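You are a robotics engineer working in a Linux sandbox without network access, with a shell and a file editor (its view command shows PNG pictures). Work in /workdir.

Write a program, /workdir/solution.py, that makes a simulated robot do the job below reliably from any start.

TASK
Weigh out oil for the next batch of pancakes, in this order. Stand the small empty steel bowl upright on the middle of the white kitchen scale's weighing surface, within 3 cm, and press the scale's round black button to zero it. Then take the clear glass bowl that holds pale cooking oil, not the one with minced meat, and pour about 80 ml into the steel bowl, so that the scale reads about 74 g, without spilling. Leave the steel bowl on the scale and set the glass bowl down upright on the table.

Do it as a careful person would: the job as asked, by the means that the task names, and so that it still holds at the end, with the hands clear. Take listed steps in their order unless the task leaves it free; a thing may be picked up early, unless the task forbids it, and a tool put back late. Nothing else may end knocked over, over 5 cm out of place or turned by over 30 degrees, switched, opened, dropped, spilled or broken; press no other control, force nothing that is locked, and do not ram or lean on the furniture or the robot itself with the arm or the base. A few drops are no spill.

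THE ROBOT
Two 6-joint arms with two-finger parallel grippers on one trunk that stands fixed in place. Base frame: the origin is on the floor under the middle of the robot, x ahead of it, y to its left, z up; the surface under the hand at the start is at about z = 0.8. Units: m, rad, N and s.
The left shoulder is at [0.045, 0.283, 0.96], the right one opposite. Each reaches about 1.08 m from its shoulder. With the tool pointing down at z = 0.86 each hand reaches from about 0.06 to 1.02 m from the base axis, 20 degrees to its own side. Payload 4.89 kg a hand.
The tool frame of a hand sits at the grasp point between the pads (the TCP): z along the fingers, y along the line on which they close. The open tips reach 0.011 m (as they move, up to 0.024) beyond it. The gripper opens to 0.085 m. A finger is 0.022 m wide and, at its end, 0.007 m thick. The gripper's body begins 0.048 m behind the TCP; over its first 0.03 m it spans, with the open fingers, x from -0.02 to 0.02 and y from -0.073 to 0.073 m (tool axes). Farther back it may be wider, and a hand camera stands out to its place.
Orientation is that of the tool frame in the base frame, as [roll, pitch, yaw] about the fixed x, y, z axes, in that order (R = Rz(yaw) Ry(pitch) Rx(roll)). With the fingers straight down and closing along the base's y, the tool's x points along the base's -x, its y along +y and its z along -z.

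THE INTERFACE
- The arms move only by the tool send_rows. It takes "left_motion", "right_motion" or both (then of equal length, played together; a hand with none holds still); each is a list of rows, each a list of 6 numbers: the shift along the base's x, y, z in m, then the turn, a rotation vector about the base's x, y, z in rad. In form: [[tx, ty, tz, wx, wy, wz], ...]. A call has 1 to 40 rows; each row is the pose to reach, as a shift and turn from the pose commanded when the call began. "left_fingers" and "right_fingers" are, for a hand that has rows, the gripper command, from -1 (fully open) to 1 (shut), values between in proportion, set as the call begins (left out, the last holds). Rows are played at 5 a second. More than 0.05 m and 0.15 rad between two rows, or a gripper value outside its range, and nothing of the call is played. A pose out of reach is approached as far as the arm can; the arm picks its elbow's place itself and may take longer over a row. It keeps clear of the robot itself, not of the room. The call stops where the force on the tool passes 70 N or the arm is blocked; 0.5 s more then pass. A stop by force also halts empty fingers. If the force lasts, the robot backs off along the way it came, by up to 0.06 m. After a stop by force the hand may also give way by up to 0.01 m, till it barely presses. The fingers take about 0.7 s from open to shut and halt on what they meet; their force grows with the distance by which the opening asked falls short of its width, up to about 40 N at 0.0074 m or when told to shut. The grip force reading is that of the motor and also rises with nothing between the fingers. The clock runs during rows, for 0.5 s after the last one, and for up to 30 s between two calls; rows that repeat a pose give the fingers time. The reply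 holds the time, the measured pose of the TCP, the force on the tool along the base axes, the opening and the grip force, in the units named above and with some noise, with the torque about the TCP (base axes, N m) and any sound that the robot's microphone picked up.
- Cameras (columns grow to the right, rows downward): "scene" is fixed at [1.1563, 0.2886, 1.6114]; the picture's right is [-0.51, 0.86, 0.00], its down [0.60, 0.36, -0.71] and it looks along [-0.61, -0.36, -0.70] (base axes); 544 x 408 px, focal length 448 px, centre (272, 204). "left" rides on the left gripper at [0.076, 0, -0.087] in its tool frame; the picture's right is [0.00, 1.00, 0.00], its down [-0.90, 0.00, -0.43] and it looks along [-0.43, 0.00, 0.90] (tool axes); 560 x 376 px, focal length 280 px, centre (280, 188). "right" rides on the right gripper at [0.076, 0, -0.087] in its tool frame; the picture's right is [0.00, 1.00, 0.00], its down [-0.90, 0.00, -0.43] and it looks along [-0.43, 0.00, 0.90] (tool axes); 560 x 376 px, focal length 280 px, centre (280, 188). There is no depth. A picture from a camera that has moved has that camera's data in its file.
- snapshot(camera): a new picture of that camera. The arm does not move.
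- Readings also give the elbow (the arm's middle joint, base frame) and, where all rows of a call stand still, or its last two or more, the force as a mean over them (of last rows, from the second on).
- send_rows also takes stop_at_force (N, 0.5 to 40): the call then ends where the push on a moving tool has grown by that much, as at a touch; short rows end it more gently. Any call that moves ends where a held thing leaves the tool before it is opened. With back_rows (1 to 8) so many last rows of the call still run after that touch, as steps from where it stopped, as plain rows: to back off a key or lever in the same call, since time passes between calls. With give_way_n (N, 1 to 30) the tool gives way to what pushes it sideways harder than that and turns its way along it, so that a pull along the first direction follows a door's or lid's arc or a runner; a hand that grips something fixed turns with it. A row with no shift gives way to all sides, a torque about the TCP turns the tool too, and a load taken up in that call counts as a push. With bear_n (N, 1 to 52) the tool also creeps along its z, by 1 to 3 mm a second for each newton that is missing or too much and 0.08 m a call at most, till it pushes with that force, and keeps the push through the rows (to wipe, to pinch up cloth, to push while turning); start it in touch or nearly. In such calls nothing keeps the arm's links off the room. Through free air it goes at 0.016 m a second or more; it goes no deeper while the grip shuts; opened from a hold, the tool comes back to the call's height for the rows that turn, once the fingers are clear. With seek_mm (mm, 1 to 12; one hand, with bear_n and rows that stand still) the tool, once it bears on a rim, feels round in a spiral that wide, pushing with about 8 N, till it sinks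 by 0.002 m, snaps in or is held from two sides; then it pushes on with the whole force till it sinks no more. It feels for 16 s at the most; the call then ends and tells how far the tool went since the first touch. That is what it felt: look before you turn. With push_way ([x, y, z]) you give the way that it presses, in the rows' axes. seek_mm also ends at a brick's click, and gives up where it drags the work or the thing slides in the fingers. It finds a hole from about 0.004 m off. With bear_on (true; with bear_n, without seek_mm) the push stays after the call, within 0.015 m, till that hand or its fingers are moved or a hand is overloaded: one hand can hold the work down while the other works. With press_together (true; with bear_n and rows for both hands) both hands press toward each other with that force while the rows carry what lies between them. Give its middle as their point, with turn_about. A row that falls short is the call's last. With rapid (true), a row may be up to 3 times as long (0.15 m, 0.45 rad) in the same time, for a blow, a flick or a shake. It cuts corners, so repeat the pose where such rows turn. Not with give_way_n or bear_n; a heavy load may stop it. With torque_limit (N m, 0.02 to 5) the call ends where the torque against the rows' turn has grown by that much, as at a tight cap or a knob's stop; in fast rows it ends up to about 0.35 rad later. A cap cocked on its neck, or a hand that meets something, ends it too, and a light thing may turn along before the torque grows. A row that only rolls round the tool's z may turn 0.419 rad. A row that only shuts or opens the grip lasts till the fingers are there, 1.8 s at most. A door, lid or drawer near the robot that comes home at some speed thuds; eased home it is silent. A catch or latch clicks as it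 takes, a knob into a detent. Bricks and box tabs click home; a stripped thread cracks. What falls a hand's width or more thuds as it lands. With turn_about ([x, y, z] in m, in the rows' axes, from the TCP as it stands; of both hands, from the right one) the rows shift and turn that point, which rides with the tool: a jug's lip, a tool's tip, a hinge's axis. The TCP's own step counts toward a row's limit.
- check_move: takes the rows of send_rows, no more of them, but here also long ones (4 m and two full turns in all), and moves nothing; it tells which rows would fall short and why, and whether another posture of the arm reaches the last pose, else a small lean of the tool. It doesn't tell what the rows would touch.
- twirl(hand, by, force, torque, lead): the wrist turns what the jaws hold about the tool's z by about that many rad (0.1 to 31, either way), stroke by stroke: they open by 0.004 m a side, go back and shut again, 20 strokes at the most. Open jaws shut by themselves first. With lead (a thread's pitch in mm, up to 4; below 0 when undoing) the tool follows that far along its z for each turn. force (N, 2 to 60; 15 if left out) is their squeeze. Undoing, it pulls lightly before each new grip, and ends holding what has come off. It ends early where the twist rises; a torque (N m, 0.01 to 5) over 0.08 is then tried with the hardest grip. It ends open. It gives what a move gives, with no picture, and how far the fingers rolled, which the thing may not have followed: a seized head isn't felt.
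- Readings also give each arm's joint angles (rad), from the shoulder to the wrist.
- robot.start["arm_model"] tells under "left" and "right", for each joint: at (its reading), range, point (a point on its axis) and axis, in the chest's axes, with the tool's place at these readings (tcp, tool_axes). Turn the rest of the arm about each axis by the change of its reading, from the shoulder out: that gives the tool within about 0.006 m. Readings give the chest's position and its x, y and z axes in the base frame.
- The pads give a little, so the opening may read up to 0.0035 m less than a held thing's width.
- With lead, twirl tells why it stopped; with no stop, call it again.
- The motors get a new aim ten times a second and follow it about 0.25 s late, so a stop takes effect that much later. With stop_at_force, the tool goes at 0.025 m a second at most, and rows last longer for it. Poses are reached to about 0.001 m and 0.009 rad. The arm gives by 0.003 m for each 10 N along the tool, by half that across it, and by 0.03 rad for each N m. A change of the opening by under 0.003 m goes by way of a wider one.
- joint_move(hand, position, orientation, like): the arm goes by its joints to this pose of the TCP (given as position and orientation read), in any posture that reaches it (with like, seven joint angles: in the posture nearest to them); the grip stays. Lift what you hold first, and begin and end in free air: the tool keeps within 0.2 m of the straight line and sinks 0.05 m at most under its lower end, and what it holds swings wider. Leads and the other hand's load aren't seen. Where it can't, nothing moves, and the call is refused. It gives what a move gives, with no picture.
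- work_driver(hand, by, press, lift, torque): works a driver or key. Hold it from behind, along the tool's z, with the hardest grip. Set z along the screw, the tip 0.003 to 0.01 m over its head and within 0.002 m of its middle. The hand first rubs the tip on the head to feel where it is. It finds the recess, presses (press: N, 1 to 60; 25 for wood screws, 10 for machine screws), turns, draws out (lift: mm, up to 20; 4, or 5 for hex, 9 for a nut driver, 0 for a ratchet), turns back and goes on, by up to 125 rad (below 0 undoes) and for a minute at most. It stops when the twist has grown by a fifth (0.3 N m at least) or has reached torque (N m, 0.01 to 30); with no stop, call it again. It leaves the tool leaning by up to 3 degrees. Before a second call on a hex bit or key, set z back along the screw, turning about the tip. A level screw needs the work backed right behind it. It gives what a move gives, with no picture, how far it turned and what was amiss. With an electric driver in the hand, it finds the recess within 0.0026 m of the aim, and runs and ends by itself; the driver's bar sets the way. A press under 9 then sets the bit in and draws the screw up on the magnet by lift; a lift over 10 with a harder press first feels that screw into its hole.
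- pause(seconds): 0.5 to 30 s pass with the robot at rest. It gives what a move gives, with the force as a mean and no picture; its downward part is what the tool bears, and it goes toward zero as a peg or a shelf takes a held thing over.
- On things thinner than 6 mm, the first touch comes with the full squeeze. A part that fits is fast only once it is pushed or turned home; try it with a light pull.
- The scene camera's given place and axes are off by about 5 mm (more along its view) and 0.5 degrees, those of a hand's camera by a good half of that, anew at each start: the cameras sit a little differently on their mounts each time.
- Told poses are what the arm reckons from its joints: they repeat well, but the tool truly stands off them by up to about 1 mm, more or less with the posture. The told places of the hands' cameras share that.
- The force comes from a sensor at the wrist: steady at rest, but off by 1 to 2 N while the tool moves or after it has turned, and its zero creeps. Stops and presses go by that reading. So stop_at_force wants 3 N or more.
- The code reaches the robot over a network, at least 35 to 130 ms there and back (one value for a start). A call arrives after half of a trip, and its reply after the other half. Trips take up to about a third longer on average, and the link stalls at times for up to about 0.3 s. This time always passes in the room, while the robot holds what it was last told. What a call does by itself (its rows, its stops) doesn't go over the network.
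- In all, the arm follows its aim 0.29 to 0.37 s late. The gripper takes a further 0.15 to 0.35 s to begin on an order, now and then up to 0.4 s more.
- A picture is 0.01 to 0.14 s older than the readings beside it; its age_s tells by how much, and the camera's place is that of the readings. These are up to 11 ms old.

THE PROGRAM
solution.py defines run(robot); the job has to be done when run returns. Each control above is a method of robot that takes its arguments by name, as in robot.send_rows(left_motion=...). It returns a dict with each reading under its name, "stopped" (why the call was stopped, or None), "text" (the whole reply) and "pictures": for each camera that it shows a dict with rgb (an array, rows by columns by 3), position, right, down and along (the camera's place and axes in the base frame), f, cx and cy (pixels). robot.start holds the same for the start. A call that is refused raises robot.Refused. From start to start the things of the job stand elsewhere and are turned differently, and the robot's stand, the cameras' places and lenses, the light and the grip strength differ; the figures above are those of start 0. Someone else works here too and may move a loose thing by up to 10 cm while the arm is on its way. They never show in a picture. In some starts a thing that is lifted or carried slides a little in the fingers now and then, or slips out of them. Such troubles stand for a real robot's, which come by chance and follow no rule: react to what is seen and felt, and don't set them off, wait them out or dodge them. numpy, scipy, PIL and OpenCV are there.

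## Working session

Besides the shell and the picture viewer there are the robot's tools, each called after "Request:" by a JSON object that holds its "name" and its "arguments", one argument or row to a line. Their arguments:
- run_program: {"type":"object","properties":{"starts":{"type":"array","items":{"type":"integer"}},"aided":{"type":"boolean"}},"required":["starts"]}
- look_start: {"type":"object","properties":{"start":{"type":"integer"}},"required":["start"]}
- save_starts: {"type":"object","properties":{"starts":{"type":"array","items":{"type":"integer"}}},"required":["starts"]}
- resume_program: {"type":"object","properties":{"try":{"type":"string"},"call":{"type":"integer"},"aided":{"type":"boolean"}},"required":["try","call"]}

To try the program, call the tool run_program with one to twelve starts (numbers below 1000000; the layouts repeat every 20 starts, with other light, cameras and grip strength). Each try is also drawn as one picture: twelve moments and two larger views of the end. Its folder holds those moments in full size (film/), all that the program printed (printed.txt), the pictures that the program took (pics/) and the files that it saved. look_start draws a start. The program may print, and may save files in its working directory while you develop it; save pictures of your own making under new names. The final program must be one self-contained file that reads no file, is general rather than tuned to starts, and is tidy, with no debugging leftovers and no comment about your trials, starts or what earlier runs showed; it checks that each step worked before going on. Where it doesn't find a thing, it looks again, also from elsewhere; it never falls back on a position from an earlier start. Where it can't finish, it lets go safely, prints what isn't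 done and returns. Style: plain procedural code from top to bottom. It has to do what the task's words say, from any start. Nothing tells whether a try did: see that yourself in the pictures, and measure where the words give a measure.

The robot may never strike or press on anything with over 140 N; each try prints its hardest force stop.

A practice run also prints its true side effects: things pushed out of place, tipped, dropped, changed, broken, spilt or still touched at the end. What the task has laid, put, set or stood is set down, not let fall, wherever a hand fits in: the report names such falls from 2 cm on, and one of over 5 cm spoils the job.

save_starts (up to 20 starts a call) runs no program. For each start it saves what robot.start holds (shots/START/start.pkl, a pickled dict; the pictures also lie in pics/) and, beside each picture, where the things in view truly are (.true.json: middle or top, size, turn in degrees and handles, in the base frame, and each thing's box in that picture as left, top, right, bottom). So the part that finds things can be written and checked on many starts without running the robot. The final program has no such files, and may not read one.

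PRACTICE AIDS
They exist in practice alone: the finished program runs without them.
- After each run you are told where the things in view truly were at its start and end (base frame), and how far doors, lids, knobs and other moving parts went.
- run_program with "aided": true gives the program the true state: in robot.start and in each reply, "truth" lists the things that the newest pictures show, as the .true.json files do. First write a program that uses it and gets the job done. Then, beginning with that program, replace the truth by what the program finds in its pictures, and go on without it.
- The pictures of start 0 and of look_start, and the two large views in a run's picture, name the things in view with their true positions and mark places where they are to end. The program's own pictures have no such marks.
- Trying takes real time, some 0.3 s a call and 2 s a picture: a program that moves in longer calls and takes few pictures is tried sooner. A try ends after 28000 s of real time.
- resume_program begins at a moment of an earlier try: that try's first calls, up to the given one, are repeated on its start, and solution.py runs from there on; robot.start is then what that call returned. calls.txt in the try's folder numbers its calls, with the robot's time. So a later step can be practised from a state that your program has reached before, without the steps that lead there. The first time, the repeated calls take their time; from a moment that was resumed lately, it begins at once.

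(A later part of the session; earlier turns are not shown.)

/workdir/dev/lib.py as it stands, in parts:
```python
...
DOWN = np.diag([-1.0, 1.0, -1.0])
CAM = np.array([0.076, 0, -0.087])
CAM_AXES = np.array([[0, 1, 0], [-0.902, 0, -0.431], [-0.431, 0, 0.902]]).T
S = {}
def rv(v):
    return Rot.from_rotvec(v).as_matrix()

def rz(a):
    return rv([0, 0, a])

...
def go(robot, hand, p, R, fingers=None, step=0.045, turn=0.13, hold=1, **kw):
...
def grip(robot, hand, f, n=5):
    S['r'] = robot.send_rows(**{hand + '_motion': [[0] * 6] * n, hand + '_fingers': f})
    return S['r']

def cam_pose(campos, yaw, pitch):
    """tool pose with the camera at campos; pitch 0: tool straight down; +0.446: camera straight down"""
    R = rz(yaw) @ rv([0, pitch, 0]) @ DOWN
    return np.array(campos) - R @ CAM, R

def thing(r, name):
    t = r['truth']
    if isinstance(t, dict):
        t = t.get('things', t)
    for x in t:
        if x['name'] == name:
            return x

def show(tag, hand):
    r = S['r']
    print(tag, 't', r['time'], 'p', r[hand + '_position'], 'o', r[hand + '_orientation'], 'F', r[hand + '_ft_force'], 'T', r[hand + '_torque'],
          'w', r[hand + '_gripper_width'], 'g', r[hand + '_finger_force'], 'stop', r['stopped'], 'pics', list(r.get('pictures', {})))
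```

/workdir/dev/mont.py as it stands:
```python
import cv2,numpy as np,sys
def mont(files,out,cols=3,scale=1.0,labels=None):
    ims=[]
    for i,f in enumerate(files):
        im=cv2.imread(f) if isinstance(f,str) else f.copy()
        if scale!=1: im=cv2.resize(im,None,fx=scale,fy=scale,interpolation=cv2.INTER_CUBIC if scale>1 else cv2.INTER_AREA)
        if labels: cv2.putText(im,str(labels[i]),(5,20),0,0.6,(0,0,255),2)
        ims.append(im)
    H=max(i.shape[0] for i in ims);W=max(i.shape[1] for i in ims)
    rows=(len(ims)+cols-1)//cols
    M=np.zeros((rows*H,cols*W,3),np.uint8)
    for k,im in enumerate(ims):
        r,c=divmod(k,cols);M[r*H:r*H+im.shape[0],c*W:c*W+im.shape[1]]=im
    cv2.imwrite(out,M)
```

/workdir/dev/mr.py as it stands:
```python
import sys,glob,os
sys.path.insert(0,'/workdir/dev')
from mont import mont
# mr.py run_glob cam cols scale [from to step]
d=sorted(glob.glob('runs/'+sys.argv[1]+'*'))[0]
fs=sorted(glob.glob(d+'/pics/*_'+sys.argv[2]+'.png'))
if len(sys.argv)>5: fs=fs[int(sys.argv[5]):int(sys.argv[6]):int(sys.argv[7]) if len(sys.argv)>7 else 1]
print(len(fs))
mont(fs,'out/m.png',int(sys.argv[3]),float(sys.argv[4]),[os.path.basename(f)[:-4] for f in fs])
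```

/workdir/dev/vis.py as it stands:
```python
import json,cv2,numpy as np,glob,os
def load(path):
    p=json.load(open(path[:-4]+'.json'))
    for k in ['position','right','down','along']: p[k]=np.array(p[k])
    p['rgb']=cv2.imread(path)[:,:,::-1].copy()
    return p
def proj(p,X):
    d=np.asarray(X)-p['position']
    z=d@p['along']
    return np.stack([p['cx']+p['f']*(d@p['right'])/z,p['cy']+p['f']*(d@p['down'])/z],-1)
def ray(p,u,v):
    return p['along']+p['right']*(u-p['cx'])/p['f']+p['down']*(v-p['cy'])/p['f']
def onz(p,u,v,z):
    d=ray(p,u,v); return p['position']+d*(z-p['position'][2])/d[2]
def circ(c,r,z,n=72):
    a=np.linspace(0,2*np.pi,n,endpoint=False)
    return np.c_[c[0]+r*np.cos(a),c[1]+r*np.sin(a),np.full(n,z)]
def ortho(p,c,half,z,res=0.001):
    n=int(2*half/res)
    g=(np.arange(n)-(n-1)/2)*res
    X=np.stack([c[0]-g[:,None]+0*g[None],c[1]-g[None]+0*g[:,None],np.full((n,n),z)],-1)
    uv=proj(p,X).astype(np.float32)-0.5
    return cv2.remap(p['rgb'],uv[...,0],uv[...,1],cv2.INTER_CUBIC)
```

View /workdir/out/m.png

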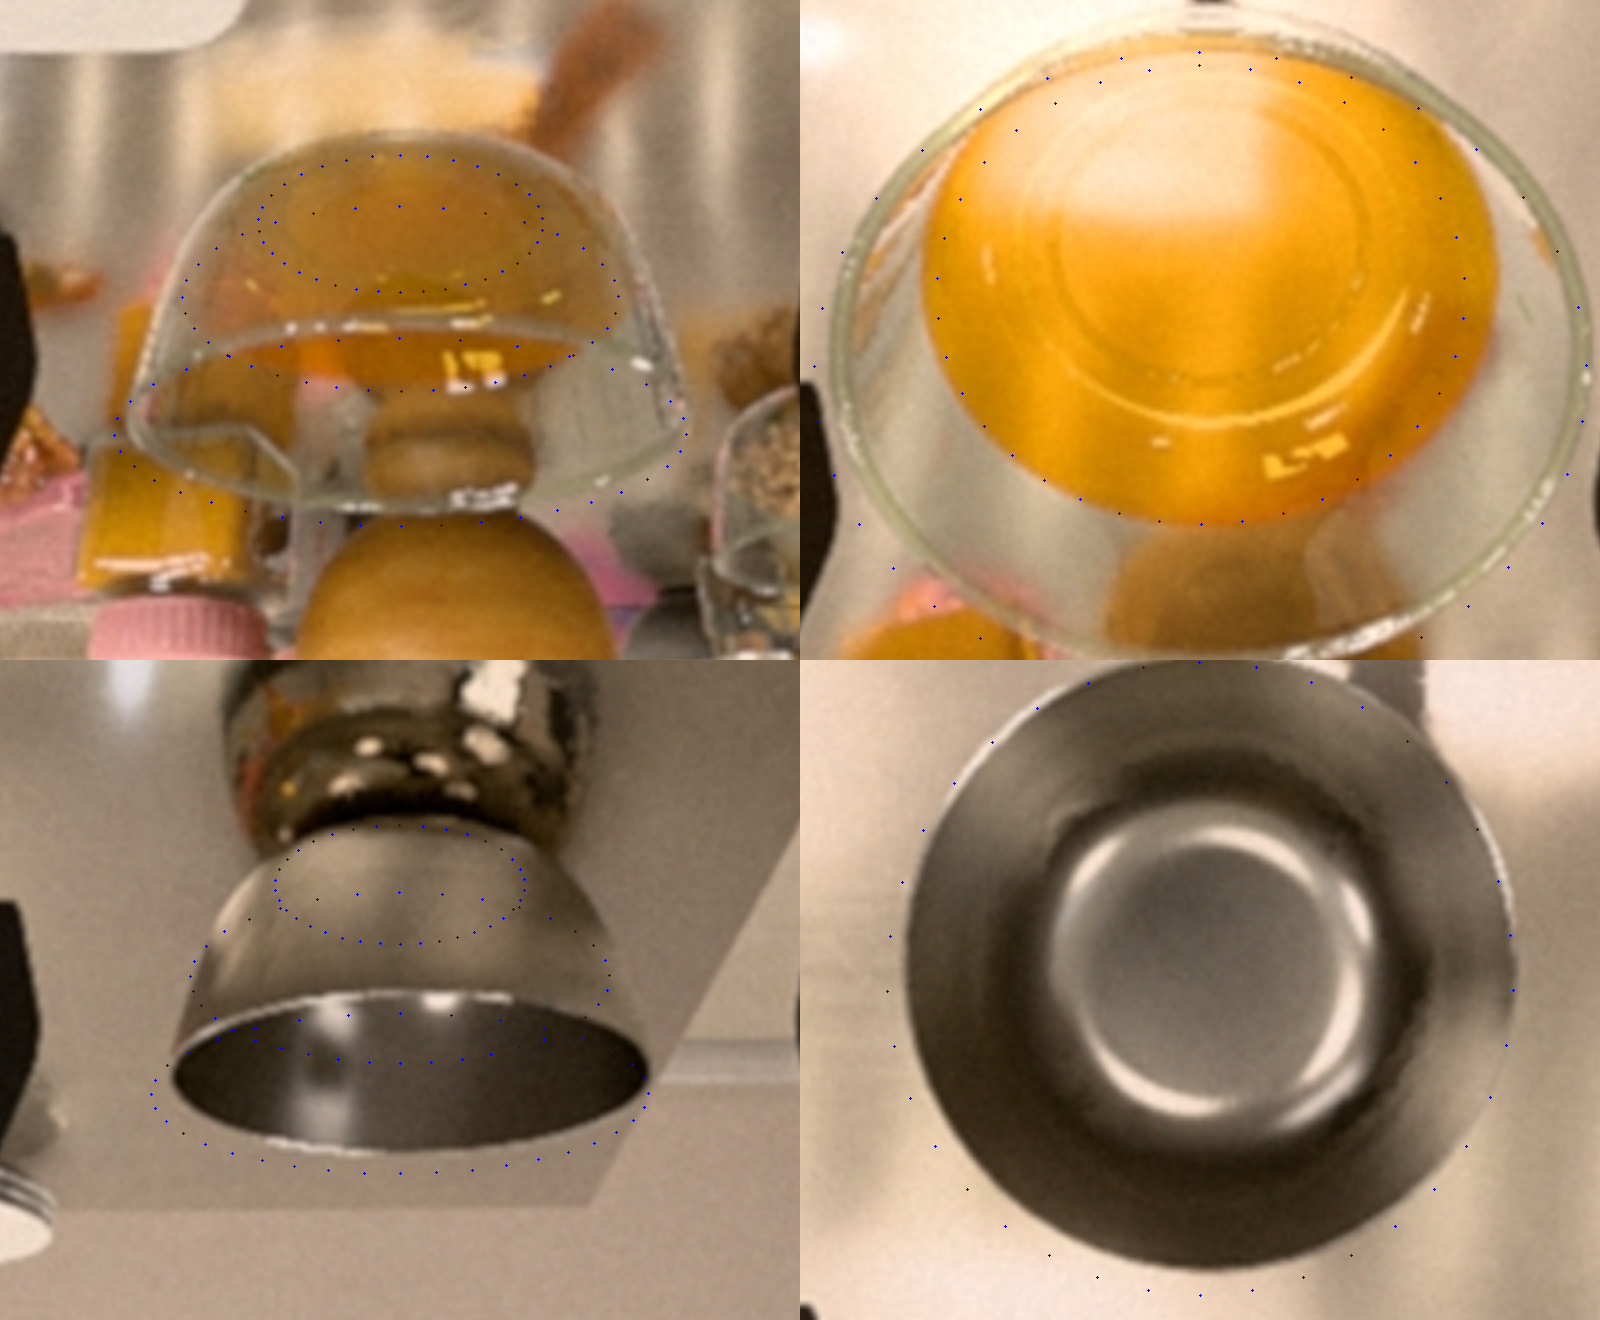

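```bash
cd /workdir; cat > dev/e2.py <<'E'
def opening(w):
    return 1 - 2 * w / 0.085

def rim_pose(c, r, z, az, lean):
    """pinch at azimuth az of the rim; tool y points outwards"""
    out = np.array([np.cos(az), np.sin(az), 0])
    R = rz(az - np.pi / 2) @ rv([-lean, 0, 0]) @ DOWN
    return np.array([c[0], c[1], z]) + r * out, R

def snap(robot, cam):
    r = robot.snapshot(camera=cam)
    for n in ('steel bowl', 'oil bowl'):
        t = thing(r, n)
        if t: print('   ', n, t['centre'], t['tilt'], {k: v for k, v in t.items() if k not in ('name', 'centre', 'size', 'tilt')})

def run(robot):
    S['r'] = robot.start
    oil = np.array(thing(robot.start, 'oil bowl')['centre'])
    st = np.array(thing(robot.start, 'steel bowl')['centre'])
    pan = np.array(thing(robot.start, 'kitchen scale pan')['top'])
    btn = np.array(thing(robot.start, 'kitchen scale tare button')['handles'][0])
    up = np.array([0, 0, 1.0])
    p, R = cam_pose(btn + [-0.03, -0.13, 0.16], 0.6, 0.0)
    go(robot, 'right', btn + [-0.03, -0.2, 0.2], DOWN, fingers=1)
    p, R = rim_pose(st, 0.0585, 0.857, np.pi / 2, 0.14)
    go(robot, 'left', p + 0.06 * up, R, fingers=opening(0.04)); show('above', 'left')
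    snap(robot, 'left')
    go(robot, 'left', p, R, stop_at_force=8); show('down', 'left')
    grip(robot, 'left', 1, 6); show('grip', 'left')
    snap(robot, 'left')
    go(robot, 'left', p + 0.05 * up, R, step=0.02, hold=3); show('lift', 'left')
    snap(robot, 'left')
    q = p + np.r_[pan[:2] - st[:2], 0.018]
    go(robot, 'left', q + 0.03 * up, R, step=0.03, hold=3); show('over', 'left')
    go(robot, 'left', q - 0.01 * up, R, stop_at_force=4); show('set', 'left')
    grip(robot, 'left', opening(0.04), 6); show('open', 'left')
    go(robot, 'left', q + 0.12 * up, R, step=0.03); show('up', 'left')
    snap(robot, 'left')
    az = np.radians(135)
    p, R = rim_pose(oil, 0.067, 0.861, az, 0.2)
    go(robot, 'left', p + 0.1 * up, R); show('above oil', 'left')
    # tare
    go(robot, 'right', btn + [0, 0, 0.1], DOWN)
    snap(robot, 'right')
    go(robot, 'right', btn + [0, 0, 0.034], DOWN)
    go(robot, 'right', btn + [0, 0, 0.015], DOWN, stop_at_force=5); show('press', 'right'); print(S['r']['text'])
    snap(robot, 'right')
    go(robot, 'right', btn + [0, 0, 0.1], DOWN)
    snap(robot, 'right')
    # display camera
    Rr = rz(np.pi / 2) @ rv([0, -0.3, 0]) @ DOWN
    look = Rr @ CAM_AXES[:, 2]
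    disp = btn + [0, 0.045, 0]
    cp = disp - 0.27 * look + [-0.02, -0.08, 0]
    go(robot, 'right', cp - Rr @ CAM + [0, 0, 0.0], Rr, fingers=-1); show('watch', 'right')
    snap(robot, 'right')
    snap(robot, 'left')
    go(robot, 'left', p + 0.04 * up, R)
    go(robot, 'left', p, R, stop_at_force=8); show('down', 'left')
    snap(robot, 'left')
    grip(robot, 'left', 1, 6); show('grip', 'left')
    snap(robot, 'left')
    go(robot, 'left', p + 0.03 * up, R, step=0.01, hold=3); show('lift', 'left')
    snap(robot, 'left')
    go(robot, 'left', p + 0.1 * up, R, step=0.015, hold=3); show('lift', 'left')
    lip0 = np.array([oil[0], oil[1], 0.862]) - 0.069 * np.array([np.cos(az), np.sin(az), 0])
    lip_t = R.T @ (lip0 - p)
    d = np.array([0, -1.0, 0])
    R1 = rz(np.pi / 2 - az) @ R
    axis = np.cross(up, d)
    def at(th):
        Rt = rv(axis * np.radians(th)) @ R1
        h = np.interp(th, [0, 30, 50], [0.08, 0.058, 0.04])
        return np.array([pan[0], pan[1], 0.879 + h]) - 0.015 * d - Rt @ lip_t, Rt
    go(robot, 'left', *at(0), step=0.015, turn=0.06, hold=3); show('over', 'left')
    snap(robot, 'left'); snap(robot, 'scene')
    for th in [10, 20] + list(range(24, 54, 2)):
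        go(robot, 'left', *at(th), step=0.01, turn=0.03, hold=8); show('tilt %d' % th, 'left')
        snap(robot, 'right')
        if th % 10 == 0: snap(robot, 'left')
    snap(robot, 'scene')
    for th in [35, 15, 0]:
        go(robot, 'left', *at(th), step=0.015, turn=0.06, hold=0)
    snap(robot, 'right')
    go(robot, 'left', p + 0.1 * up, R, step=0.015, turn=0.06)
    go(robot, 'left', p + 0.01 * up, R, step=0.015, turn=0.06, hold=3); show('low', 'left')
    go(robot, 'left', p - 0.01 * up, R, stop_at_force=5); show('set', 'left')
    grip(robot, 'left', opening(0.04), 6); show('open', 'left')
    go(robot, 'left', p + 0.12 * up, R, step=0.03); show('up', 'left')
    snap(robot, 'left'); snap(robot, 'right')
E
cat dev/lib.py dev/e2.py > solution.py
```

```text
(no output)
```

Request:
{"name": "run_program", "arguments": {
  "starts": [0],
  "aided": true
}}

```text
start 0: the program ran to its end; ended at 126 s after 86 calls; force stops 0; side effects: none; picture: runs/004_start0/film.png
truly, at the start (base frame, m): steel bowl middle [0.495, 0.3, 0.83], turned -83.0 degrees; kitchen scale pan top [0.558, 0.0, 0.818], turned -90.0 degrees; kitchen scale tare button middle [0.454, -0.055, 0.819], slid to -0.0 (shut 0.0, open 0.002); oil bowl middle [0.751, 0.115, 0.831], turned -93.0 degrees; front steel table top [0.843, -0.3, 0.8], turned -90.0 degrees; egg middle [0.708, 0.338, 0.824], turned -103.0 degrees; folded pancake middle [0.745, -0.168, 0.827]; kitchen scale middle [0.54, 0.0, 0.809], turned -90.0 degrees; egg tray middle [0.705, 0.365, 0.811], turned -90.0 degrees; egg middle [0.708, 0.408, 0.824], turned -103.0 degrees; folded pancake middle [0.753, -0.11, 0.825]; mint leaf middle [0.793, -0.174, 0.834], turned 167.0 degrees; mint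 leaf middle [0.805, -0.208, 0.829], turned -14.0 degrees; herb leaf middle [0.809, -0.212, 0.828], turned -83.0 degrees; rice bowl middle [0.715, -0.43, 0.827], turned -90.0 degrees
truly, at the end (base frame, m): steel bowl middle [0.522, 0.023, 0.848], turned -78.0 degrees; kitchen scale pan top [0.558, 0.0, 0.818], turned -90.0 degrees; kitchen scale tare button middle [0.454, -0.055, 0.819], slid to -0.0 (shut 0.0, open 0.002); oil bowl middle [0.754, 0.115, 0.831], turned -90.0 degrees; egg middle [0.708, 0.338, 0.824], turned -103.0 degrees; wooden pestle middle [0.938, 0.166, 0.934], turned -126.0 degrees; kitchen scale middle [0.54, 0.0, 0.809], turned -90.0 degrees; egg tray middle [0.705, 0.365, 0.811], turned -90.0 degrees; egg middle [0.708, 0.408, 0.824], turned -103.0 degrees; wooden mortar middle [0.969, 0.133, 0.855], turned -90.0 degrees; pork bowl middle [0.909, 0.302, 0.828], turned -90.0 degrees; folded pancake middle [0.79, -0.086, 0.824]; turmeric jar lid middle [0.957, 0.024, 0.876], turned -76.0 degrees; folded pancake middle [0.753, -0.11, 0.825]; folded pancake middle [0.854, -0.073, 0.827]; turmeric jar middle [0.957, 0.024, 0.841], turned -76.0 degrees
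truly, parts that move: kitchen scale tare button slides from 0 (shut) to 2 (open) mm: -0 at the start, -0 to 1.6 on the way, -0 at the end
 {'yaw': -144.0, 'foot_top_z': [0.862, 1.041]}
tilt 48 t 100.9 p [0.5576, 0.106, 1.0212] o [2.501, -0.002, 3.138] F [2.0, 0.8, 1.9] T [-0.36, 0.23, 0.1] w 0.0048 g 38.0 stop None pics []
    steel bowl [0.522, 0.023, 0.848] 0 {'yaw': -78.0, 'foot_top_z': [0.818, 0.879]}
    oil bowl [0.559, 0.08, 0.952] 45 {'yaw': -146.0, 'foot_top_z': [0.861, 1.044]}
tilt 50 t 103.8 p [0.5581, 0.1037, 1.0228] o [2.47, -0.002, -3.136] F [1.3, 1.9, 1.2] T [-0.42, 0.14, 0.04] w 0.0048 g 37.9 stop None pics []
    steel bowl [0.522, 0.023, 0.848] 0 {'yaw': -78.0, 'foot_top_z': [0.818, 0.879]}
    oil bowl [0.56, 0.08, 0.953] 47 {'yaw': -146.0, 'foot_top_z': [0.86, 1.046]}
    steel bowl [0.522, 0.023, 0.848] 0 {'yaw': -78.0, 'foot_top_z': [0.818, 0.879]}
    oil bowl [0.56, 0.08, 0.953] 47 {'yaw': -146.0, 'foot_top_z': [0.86, 1.046]}
tilt 52 t 106.9 p [0.5578, 0.0989, 1.0259] o [2.435, 0.005, 3.136] F [2.3, 1.4, 2.6] T [-0.52, 0.25, 0.12] w 0.0048 g 37.9 stop None pics []
    steel bowl [0.522, 0.023, 0.848] 0 {'yaw': -78.0, 'foot_top_z': [0.818, 0.879]}
    oil bowl [0.56, 0.078, 0.955] 49 {'yaw': -147.0, 'foot_top_z': [0.861, 1.05]}
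    steel bowl [0.522, 0.023, 0.848] 0 {'yaw': -78.0, 'foot_top_z': [0.818, 0.879]}
    oil bowl [0.56, 0.078, 0.955] 49 {'yaw': -147.0, 'foot_top_z': [0.861, 1.05]}
    steel bowl [0.522, 0.023, 0.848] 0 {'yaw': -78.0, 'foot_top_z': [0.818, 0.879]}
    oil bowl [0.56, 0.082, 0.931] 3 {'yaw': -135.0, 'foot_top_z': [0.895, 0.966]}
low t 119.4 p [0.7037, 0.1629, 0.8712] o [-2.939, -0.002, -2.358] F [0.3, -0.7, -2.1] T [0.25, 0.2, 0.01] w 0.0048 g 38.1 stop None pics []
set t 121.1 p [0.7039, 0.1616, 0.8598] o [-2.944, -0.002, -2.358] F [0.3, 0.3, -1.5] T [0.06, 0.1, 0.0] w 0.0048 g 37.4 stop stopped in row 2 (left hand): the force on the tool changed by as much as was asked; the commanded pose now lies on the row's line, as far along as the tool got pics []
open t 123.7 p [0.7038, 0.1616, 0.8598] o [-2.944, -0.002, -2.358] F [0.4, 0.2, -0.2] T [-0.03, 0.06, -0.02] w 0.04 g 0.1 stop None pics []
up t 125.7 p [0.7033, 0.1622, 0.9807] o [-2.939, 0.0, -2.358] F [0.1, 0.6, -0.9] T [-0.1, 0.0, -0.02] w 0.04 g 0.0 stop None pics []
    steel bowl [0.522, 0.023, 0.848] 0 {'yaw': -78.0, 'foot_top_z': [0.818, 0.879]}
    oil bowl [0.754, 0.115, 0.831] 0 {'yaw': -90.0, 'foot_top_z': [0.8, 0.862]}
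    steel bowl [0.522, 0.023, 0.848] 0 {'yaw': -78.0, 'foot_top_z': [0.818, 0.879]}
    oil bowl [0.754, 0.115, 0.831] 0 {'yaw': -90.0, 'foot_top_z': [0.8, 0.862]}
```

```bash
cd /workdir; cut -c1-260 runs/004_start0/printed.txt | grep -v "^left_\|^right_\|^chest" | head -90; python3 dev/mr.py 004 left 4 0.8
```

```text
above t 4.0 p [0.4947, 0.3586, 0.9169] o [-3.0, 0.0, 3.138] F [0.7, -0.3, -0.8] T [0.01, 0.1, 0.01] w 0.04 g 0.1 stop None pics []
    steel bowl [0.495, 0.3, 0.83] 0 {'yaw': -83.0, 'foot_top_z': [0.8, 0.861]}
    oil bowl [0.751, 0.115, 0.831] 0 {'yaw': -93.0, 'foot_top_z': [0.8, 0.862]}
down t 7.5 p [0.4951, 0.3585, 0.8575] o [-3.002, 0.0, -3.136] F [-0.5, -0.7, -0.8] T [0.09, -0.07, 0.01] w 0.04 g 0.0 stop None pics []
grip t 10.3 p [0.4952, 0.3581, 0.8592] o [-2.983, 0.0, -3.14] F [-1.2, -1.0, 5.6] T [-0.57, -0.01, -0.09] w 0.0048 g 37.1 stop None pics []
    steel bowl [0.496, 0.302, 0.831] 2 {'yaw': -81.0, 'foot_top_z': [0.799, 0.863]}
    oil bowl [0.751, 0.115, 0.831] 0 {'yaw': -93.0, 'foot_top_z': [0.8, 0.862]}
lift t 12.5 p [0.4948, 0.3586, 0.9049] o [-3.025, 0.0, -3.138] F [-0.7, -0.7, -1.5] T [0.13, -0.1, 0.0] w 0.0044 g 36.5 stop None pics []
    steel bowl [0.496, 0.304, 0.873] 5 {'yaw': -81.0, 'foot_top_z': [0.836, 0.909]}
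    oil bowl [0.751, 0.115, 0.831] 0 {'yaw': -93.0, 'foot_top_z': [0.8, 0.862]}
over t 16.2 p [0.5579, 0.059, 0.9049] o [-2.997, 0.002, 3.136] F [0.6, 0.0, -1.3] T [0.03, 0.1, -0.02] w 0.0044 g 36.8 stop None pics []
set t 18.3 p [0.5578, 0.0585, 0.8807] o [-2.998, 0.0, -3.14] F [-0.9, -0.2, 0.3] T [-0.01, -0.11, 0.0] w 0.0044 g 36.4 stop stopped in row 1 (left hand): the force on the tool changed by as much as was asked; the commanded pose now lies on the row's line, as f
open t 20.9 p [0.5578, 0.0586, 0.8809] o [-2.998, 0.0, -3.14] F [-0.9, -0.5, -0.1] T [0.07, -0.14, 0.01] w 0.04 g 0.1 stop None pics []
up t 22.7 p [0.558, 0.0583, 0.9948] o [-3.006, -0.002, -3.14] F [-0.8, 0.6, -0.1] T [-0.09, -0.13, 0.01] w 0.04 g 0.1 stop None pics []
    steel bowl [0.559, 0.005, 0.848] 0 {'yaw': -80.0, 'foot_top_z': [0.818, 0.879]}
    oil bowl [0.751, 0.115, 0.831] 0 {'yaw': -93.0, 'foot_top_z': [0.8, 0.862]}
above oil t 25.2 p [0.7043, 0.1628, 0.9609] o [-2.941, -0.003, -2.359] F [-2.4, -0.8, -2.4] T [0.03, -0.35, 0.07] w 0.04 g 0.0 stop None pics []
    steel bowl [0.504, 0.001, 0.848] 0 {'yaw': -80.0, 'foot_top_z': [0.818, 0.879]}
    oil bowl [0.751, 0.115, 0.831] 0 {'yaw': -93.0, 'foot_top_z': [0.8, 0.862]}
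press t 30.6 p [0.4546, -0.0549, 0.8424] o [-3.141, 0.0, 3.14] F [-0.3, -0.3, 2.0] T [0.03, 0.01, -0.03] w 0.0 g 29.9 stop stopped in row 2 (right hand): the force on the tool changed by as much as was asked; the commanded pose now lies on the row's line, as f
time: 30.6
right joints allow a turn about the tool's z of: [2.443, -3.491]
heard: click
stopped in row 2 (right hand): the force on the tool changed by as much as was asked; the commanded pose now lies on the row's line, as far along as the tool got
    steel bowl [0.511, 0.011, 0.857] 23 {'yaw': -75.0, 'foot_top_z': [0.797, 0.918]}
    oil bowl [0.751, 0.115, 0.831] 0 {'yaw': -93.0, 'foot_top_z': [0.8, 0.862]}
    steel bowl [0.522, 0.023, 0.848] 0 {'yaw': -78.0, 'foot_top_z': [0.818, 0.879]}
    oil bowl [0.751, 0.115, 0.831] 0 {'yaw': -93.0, 'foot_top_z': [0.8, 0.862]}
watch t 35.9 p [0.4347, -0.1749, 0.9586] o [-3.142, 0.304, -1.571] F [1.0, -0.3, -1.9] T [0.06, 0.19, 0.13] w 0.0852 g 0.0 stop None pics []
    steel bowl [0.522, 0.023, 0.848] 0 {'yaw': -78.0, 'foot_top_z': [0.818, 0.879]}
    oil bowl [0.751, 0.115, 0.831] 0 {'yaw': -93.0, 'foot_top_z': [0.8, 0.862]}
    steel bowl [0.522, 0.023, 0.848] 0 {'yaw': -78.0, 'foot_top_z': [0.818, 0.879]}
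    oil bowl [0.751, 0.115, 0.831] 0 {'yaw': -93.0, 'foot_top_z': [0.8, 0.862]}
down t 40.2 p [0.7036, 0.163, 0.8609] o [-2.941, 0.002, -2.355] F [0.3, -0.5, 0.4] T [0.07, 0.05, 0.0] w 0.04 g 0.1 stop None pics []
    steel bowl [0.522, 0.023, 0.848] 0 {'yaw': -78.0, 'foot_top_z': [0.818, 0.879]}
    oil bowl [0.751, 0.115, 0.831] 0 {'yaw': -93.0, 'foot_top_z': [0.8, 0.862]}
grip t 44.1 p [0.7036, 0.163, 0.8605] o [-2.949, 0.002, -2.354] F [0.5, -0.4, 0.0] T [0.25, 0.28, -0.01] w 0.0048 g 37.8 stop None pics []
    steel bowl [0.522, 0.023, 0.848] 0 {'yaw': -78.0, 'foot_top_z': [0.818, 0.879]}
    oil bowl [0.754, 0.116, 0.833] 2 {'yaw': -90.0, 'foot_top_z': [0.798, 0.868]}
lift t 47.3 p [0.7034, 0.162, 0.8912] o [-2.937, 0.004, -2.354] F [-0.2, -0.8, -2.9] T [0.31, 0.2, 0.01] w 0.0048 g 38.0 stop None pics []
    steel bowl [0.522, 0.023, 0.848] 0 {'yaw': -78.0, 'foot_top_z': [0.818, 0.879]}
    oil bowl [0.753, 0.115, 0.865] 3 {'yaw': -90.0, 'foot_top_z': [0.829, 0.901]}
lift t 49.9 p [0.704, 0.1625, 0.9613] o [-2.937, 0.004, -2.354] F [0.3, -0.4, -3.6] T [0.25, 0.24, -0.02] w 0.0048 g 38.1 stop None pics []
over t 54.1 p [0.5581, 0.1512, 0.9581] o [-2.946, -0.009, 3.136] F [0.7, 0.3, -1.1] T [0.33, 0.06, -0.03] w 0.0048 g 38.2 stop None pics []
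    steel bowl [0.522, 0.023, 0.848] 0 {'yaw': -78.0, 'foot_top_z': [0.818, 0.879]}
    oil bowl [0.56, 0.083, 0.931] 2 {'yaw': -136.0, 'foot_top_z': [0.896, 0.966]}
    steel bowl [0.522, 0.023, 0.848] 0 {'yaw': -78.0, 'foot_top_z': [0.818, 0.879]}
    oil bowl [0.56, 0.083, 0.931] 2 {'yaw': -136.0, 'foot_top_z': [0.896, 0.966]}
tilt 10 t 57.9 p [0.5579, 0.1492, 0.9743] o [-3.11, -0.002, 3.138] F [2.5, 0.5, -1.4] T [0.24, 0.33, -0.04] w 0.0048 g 37.6 stop None pics []
    steel bowl [0.522, 0.023, 0.848] 0 {'yaw': -78.0, 'foot_top_z': [0.818, 0.879]}
    oil bowl [0.559, 0.086, 0.936] 7 {'yaw': -136.0, 'foot_top_z': [0.893, 0.979]}
    steel bowl [0.522, 0.023, 0.848] 0 {'yaw': -78.0, 'foot_top_z': [0.818, 0.879]}
    oil bowl [0.559, 0.086, 0.936] 7 {'yaw': -136.0, 'foot_top_z': [0.893, 0.979]}
tilt 20 t 62.1 p [0.5583, 0.143, 0.9905] o [2.993, 0.004, -3.14] F [1.5, 0.9, -0.3] T [0.07, 0.21, -0.01] w 0.0048 g 37.9 stop None pics []
    steel bowl [0.522, 0.023, 0.848] 0 {'yaw': -78.0, 'foot_top_z': [0.818, 0.879]}
    oil bowl [0.56, 0.088, 0.942] 17 {'yaw': -137.0, 'foot_top_z': [0.883, 1.001]}
    steel bowl [0.522, 0.023, 0.848] 0 {'yaw': -78.0, 'foot_top_z': [0.818, 0.879]}
    oil bowl [0.56, 0.088, 0.942] 17 {'yaw': -137.0, 'foot_top_z': [0.883, 1.001]}
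tilt 24 t 65.4 p [0.5572, 0.1392, 0.995] o [2.92, 0.0, -3.14] F [2.0, 0.7, -0.5] T [0.07, 0.27, 0.03] w 0.0048 g 38.3 stop None pics []
    steel bowl [0.522, 0.023, 0.848] 0 {'yaw': -78.0, 'foot_top_z': [0.818, 0.879]}
    oil bowl [0.559, 0.088, 0.943] 22 {'yaw': -137.0, 'foot_top_z': [0.878, 1.008]}
tilt 26 t 68.3 p [0.5581, 0.138, 0.9989] o [2.887, 0.0, -3.14] F [1.9, 1.2, -0.5] T [-0.03, 0.24, 0.02] w 0.0048 g 37.8 stop None pics []
    steel bowl [0.522, 0.023, 0.848] 0 {'yaw': -78.0, 'foot_top_z': [0.818, 0.879]}
    oil bowl [0.56, 0.088, 0.945] 23 {'yaw': -138.0, 'foot_top_z': [0.877, 1.012]}
tilt 28 t 71.4 p [0.5587, 0.1357, 1.0021] o [2.854, 0.0, 3.141] F [1.9, 1.0, 0.0] T [-0.04, 0.25, 0.02] w 0.0048 g 37.6 stop None pics []
    steel bowl [0.522, 0.023, 0.848] 0 {'yaw': -78.0, 'foot_top_z': [0.818, 0.879]}
    oil bowl [0.561, 0.088, 0.946] 25 {'yaw': -138.0, 'foot_top_z': [0.876, 1.016]}
tilt 30 t 74.3 p [0.558, 0.1331, 1.0034] o [2.813, 0.0, -3.14] F [1.3, 1.2, 1.5] T [-0.14, 0.16, 0.0] w 0.0048 g 37.7 stop None pics []
    steel bowl [0.522, 0.023, 0.848] 0 {'yaw': -78.0, 'foot_top_z': [0.818, 0.879]}
    oil bowl [0.56, 0.087, 0.946] 28 {'yaw': -139.0, 'foot_top_z': [0.873, 1.019]}
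    steel bowl [0.522, 0.023, 0.848] 0 {'yaw': -78.0, 'foot_top_z': [0.818, 0.879]}
    oil bowl [0.56, 0.087, 0.946] 28 {'yaw': -139.0, 'foot_top_z': [0.873, 1.019]}
tilt 32 t 77.2 p [0.5577, 0.1306, 1.0063] o [2.785, 0.0, 3.136] F [1.6, 0.9, -0.2] T [-0.04, 0.2, 0.03] w 0.0048 g 38.1 stop None pics []
    steel bowl [0.522, 0.023, 0.848] 0 {'yaw': -78.0, 'foot_top_z': [0.818, 0.879]}
    oil bowl [0.559, 0.087, 0.947] 29 {'yaw': -140.0, 'foot_top_z': [0.872, 1.022]}
tilt 34 t 80.1 p [0.5582, 0.1287, 1.009] o [2.751, -0.002, -3.138] F [2.0, 0.6, 0.7] T [-0.08, 0.26, 0.05] w 0.0048 g 38.5 stop None pics []
    steel bowl [0.522, 0.023, 0.848] 0 {'yaw': -78.0, 'foot_top_z': [0.818, 0.879]}
    oil bowl [0.56, 0.087, 0.948] 31 {'yaw': -140.0, 'foot_top_z': [0.871, 1.026]}
tilt 36 t 83.1 p [0.558, 0.1255, 1.0105] o [2.712, 0.004, 3.14] F [1.6, 1.6, 0.2] T [-0.2, 0.2, 0.02] w 0.0048 g 38.3 stop None pics []
    steel bowl [0.522, 0.023, 0.848] 0 {'yaw': -78.0, 'foot_top_z': [0.818, 0.879]}
    oil bowl [0.56, 0.086, 0.948] 33 {'yaw': -141.0, 'foot_top_z': [0.869, 1.028]}
tilt 38 t 86.0 p [0.558, 0.1226, 1.0128] o [2.678, -0.005, 3.14] F [2.1, 1.0, 0.4] T [-0.18, 0.25, 0.07] w 0.0048 g 38.0 stop None pics []
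    steel bowl [0.522, 0.023, 0.848] 0 {'yaw': -78.0, 'foot_top_z': [0.818, 0.879]}
    oil bowl [0.559, 0.085, 0.949] 35 {'yaw': -142.0, 'foot_top_z': [0.867, 1.031]}
tilt 40 t 89.0 p [0.5582, 0.1203, 1.0144] o [2.648, 0.002, 3.14] F [1.3, 1.0, 1.1] T [-0.23, 0.16, 0.02] w 0.0048 g 37.7 stop None pics []
    steel bowl [0.522, 0.023, 0.848] 0 {'yaw': -78.0, 'foot_top_z': [0.818, 0.879]}
    oil bowl [0.56, 0.085, 0.95] 37 {'yaw': -142.0, 'foot_top_z': [0.866, 1.034]}
    steel bowl [0.522, 0.023, 0.848] 0 {'yaw': -78.0, 'foot_top_z': [0.818, 0.879]}
    oil bowl [0.56, 0.085, 0.95] 37 {'yaw': -142.0, 'foot_top_z': [0.866, 1.034]}
tilt 42 t 92.0 p [0.5576, 0.1164, 1.0169] o [2.606, 0.002, -3.135] F [1.5, 1.0, 0.4] T [-0.2, 0.17, 0.04] w 0.0048 g 37.3 stop None pics []
16
```

View /workdir/out/m.png

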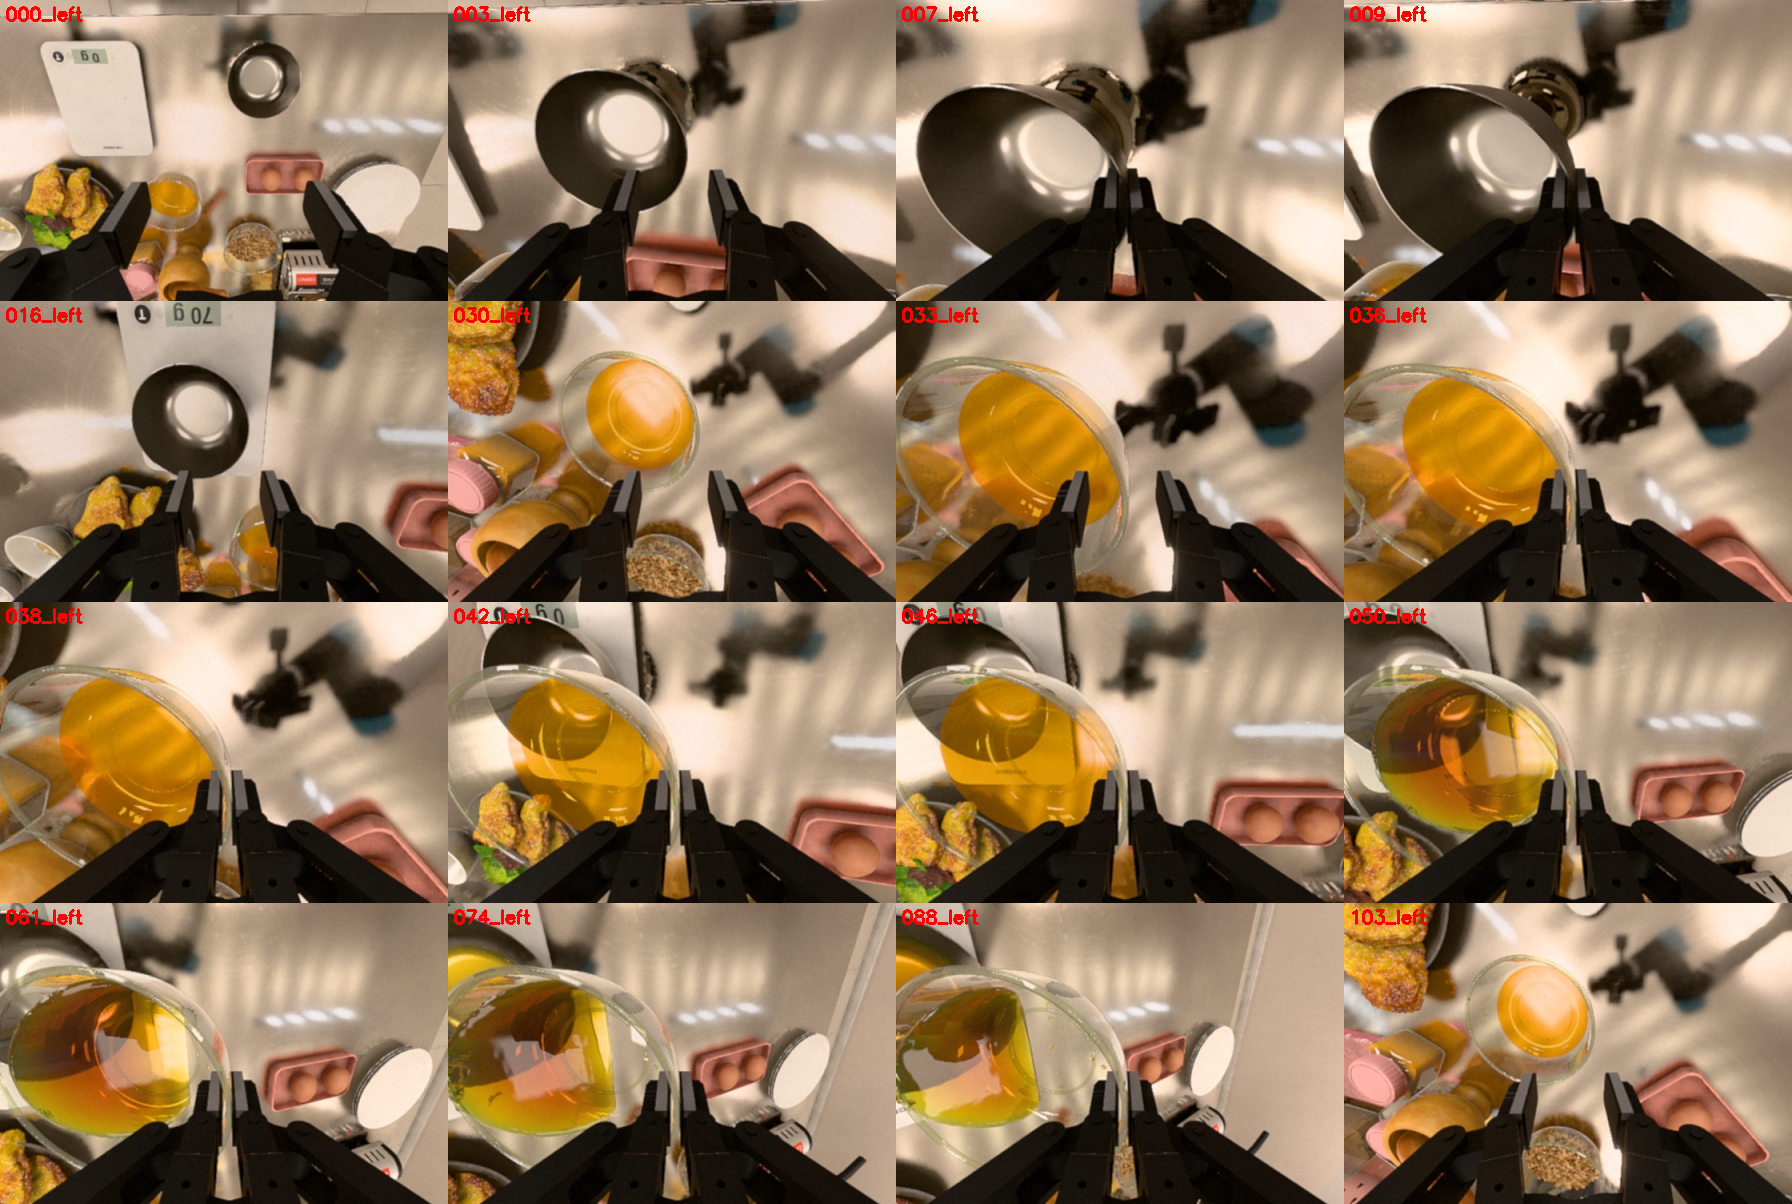

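View /workdir/runs/004_start0/film.png

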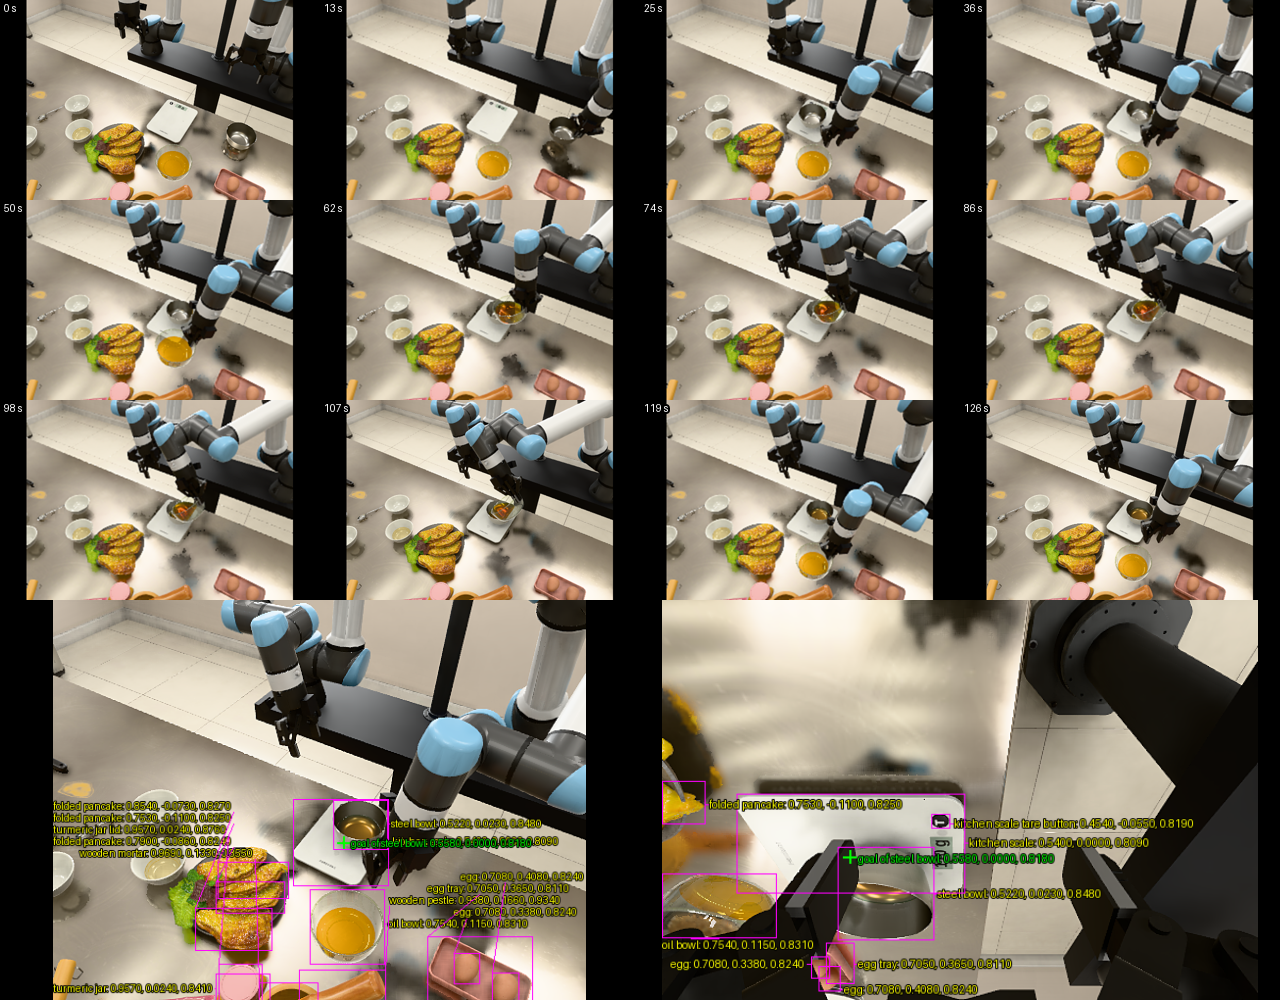

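```bash
cd /workdir; python3 dev/mr.py 004 right 5 0.6; cp out/m.png out/m2.png; python3 - <<'E'
import sys; sys.path.insert(0,'dev')
from vis import *
from mont import mont
fs=sorted(glob.glob('runs/004_start0/pics/*_right.png'))
ims=[ortho(load(f),[0.454,-0.015],0.06,0.818,0.0005)[70:170,:,::-1] for f in fs]
mont(ims,'out/m.png',5,1,[os.path.basename(f)[:3] for f in fs])
E
```

```text
24
```

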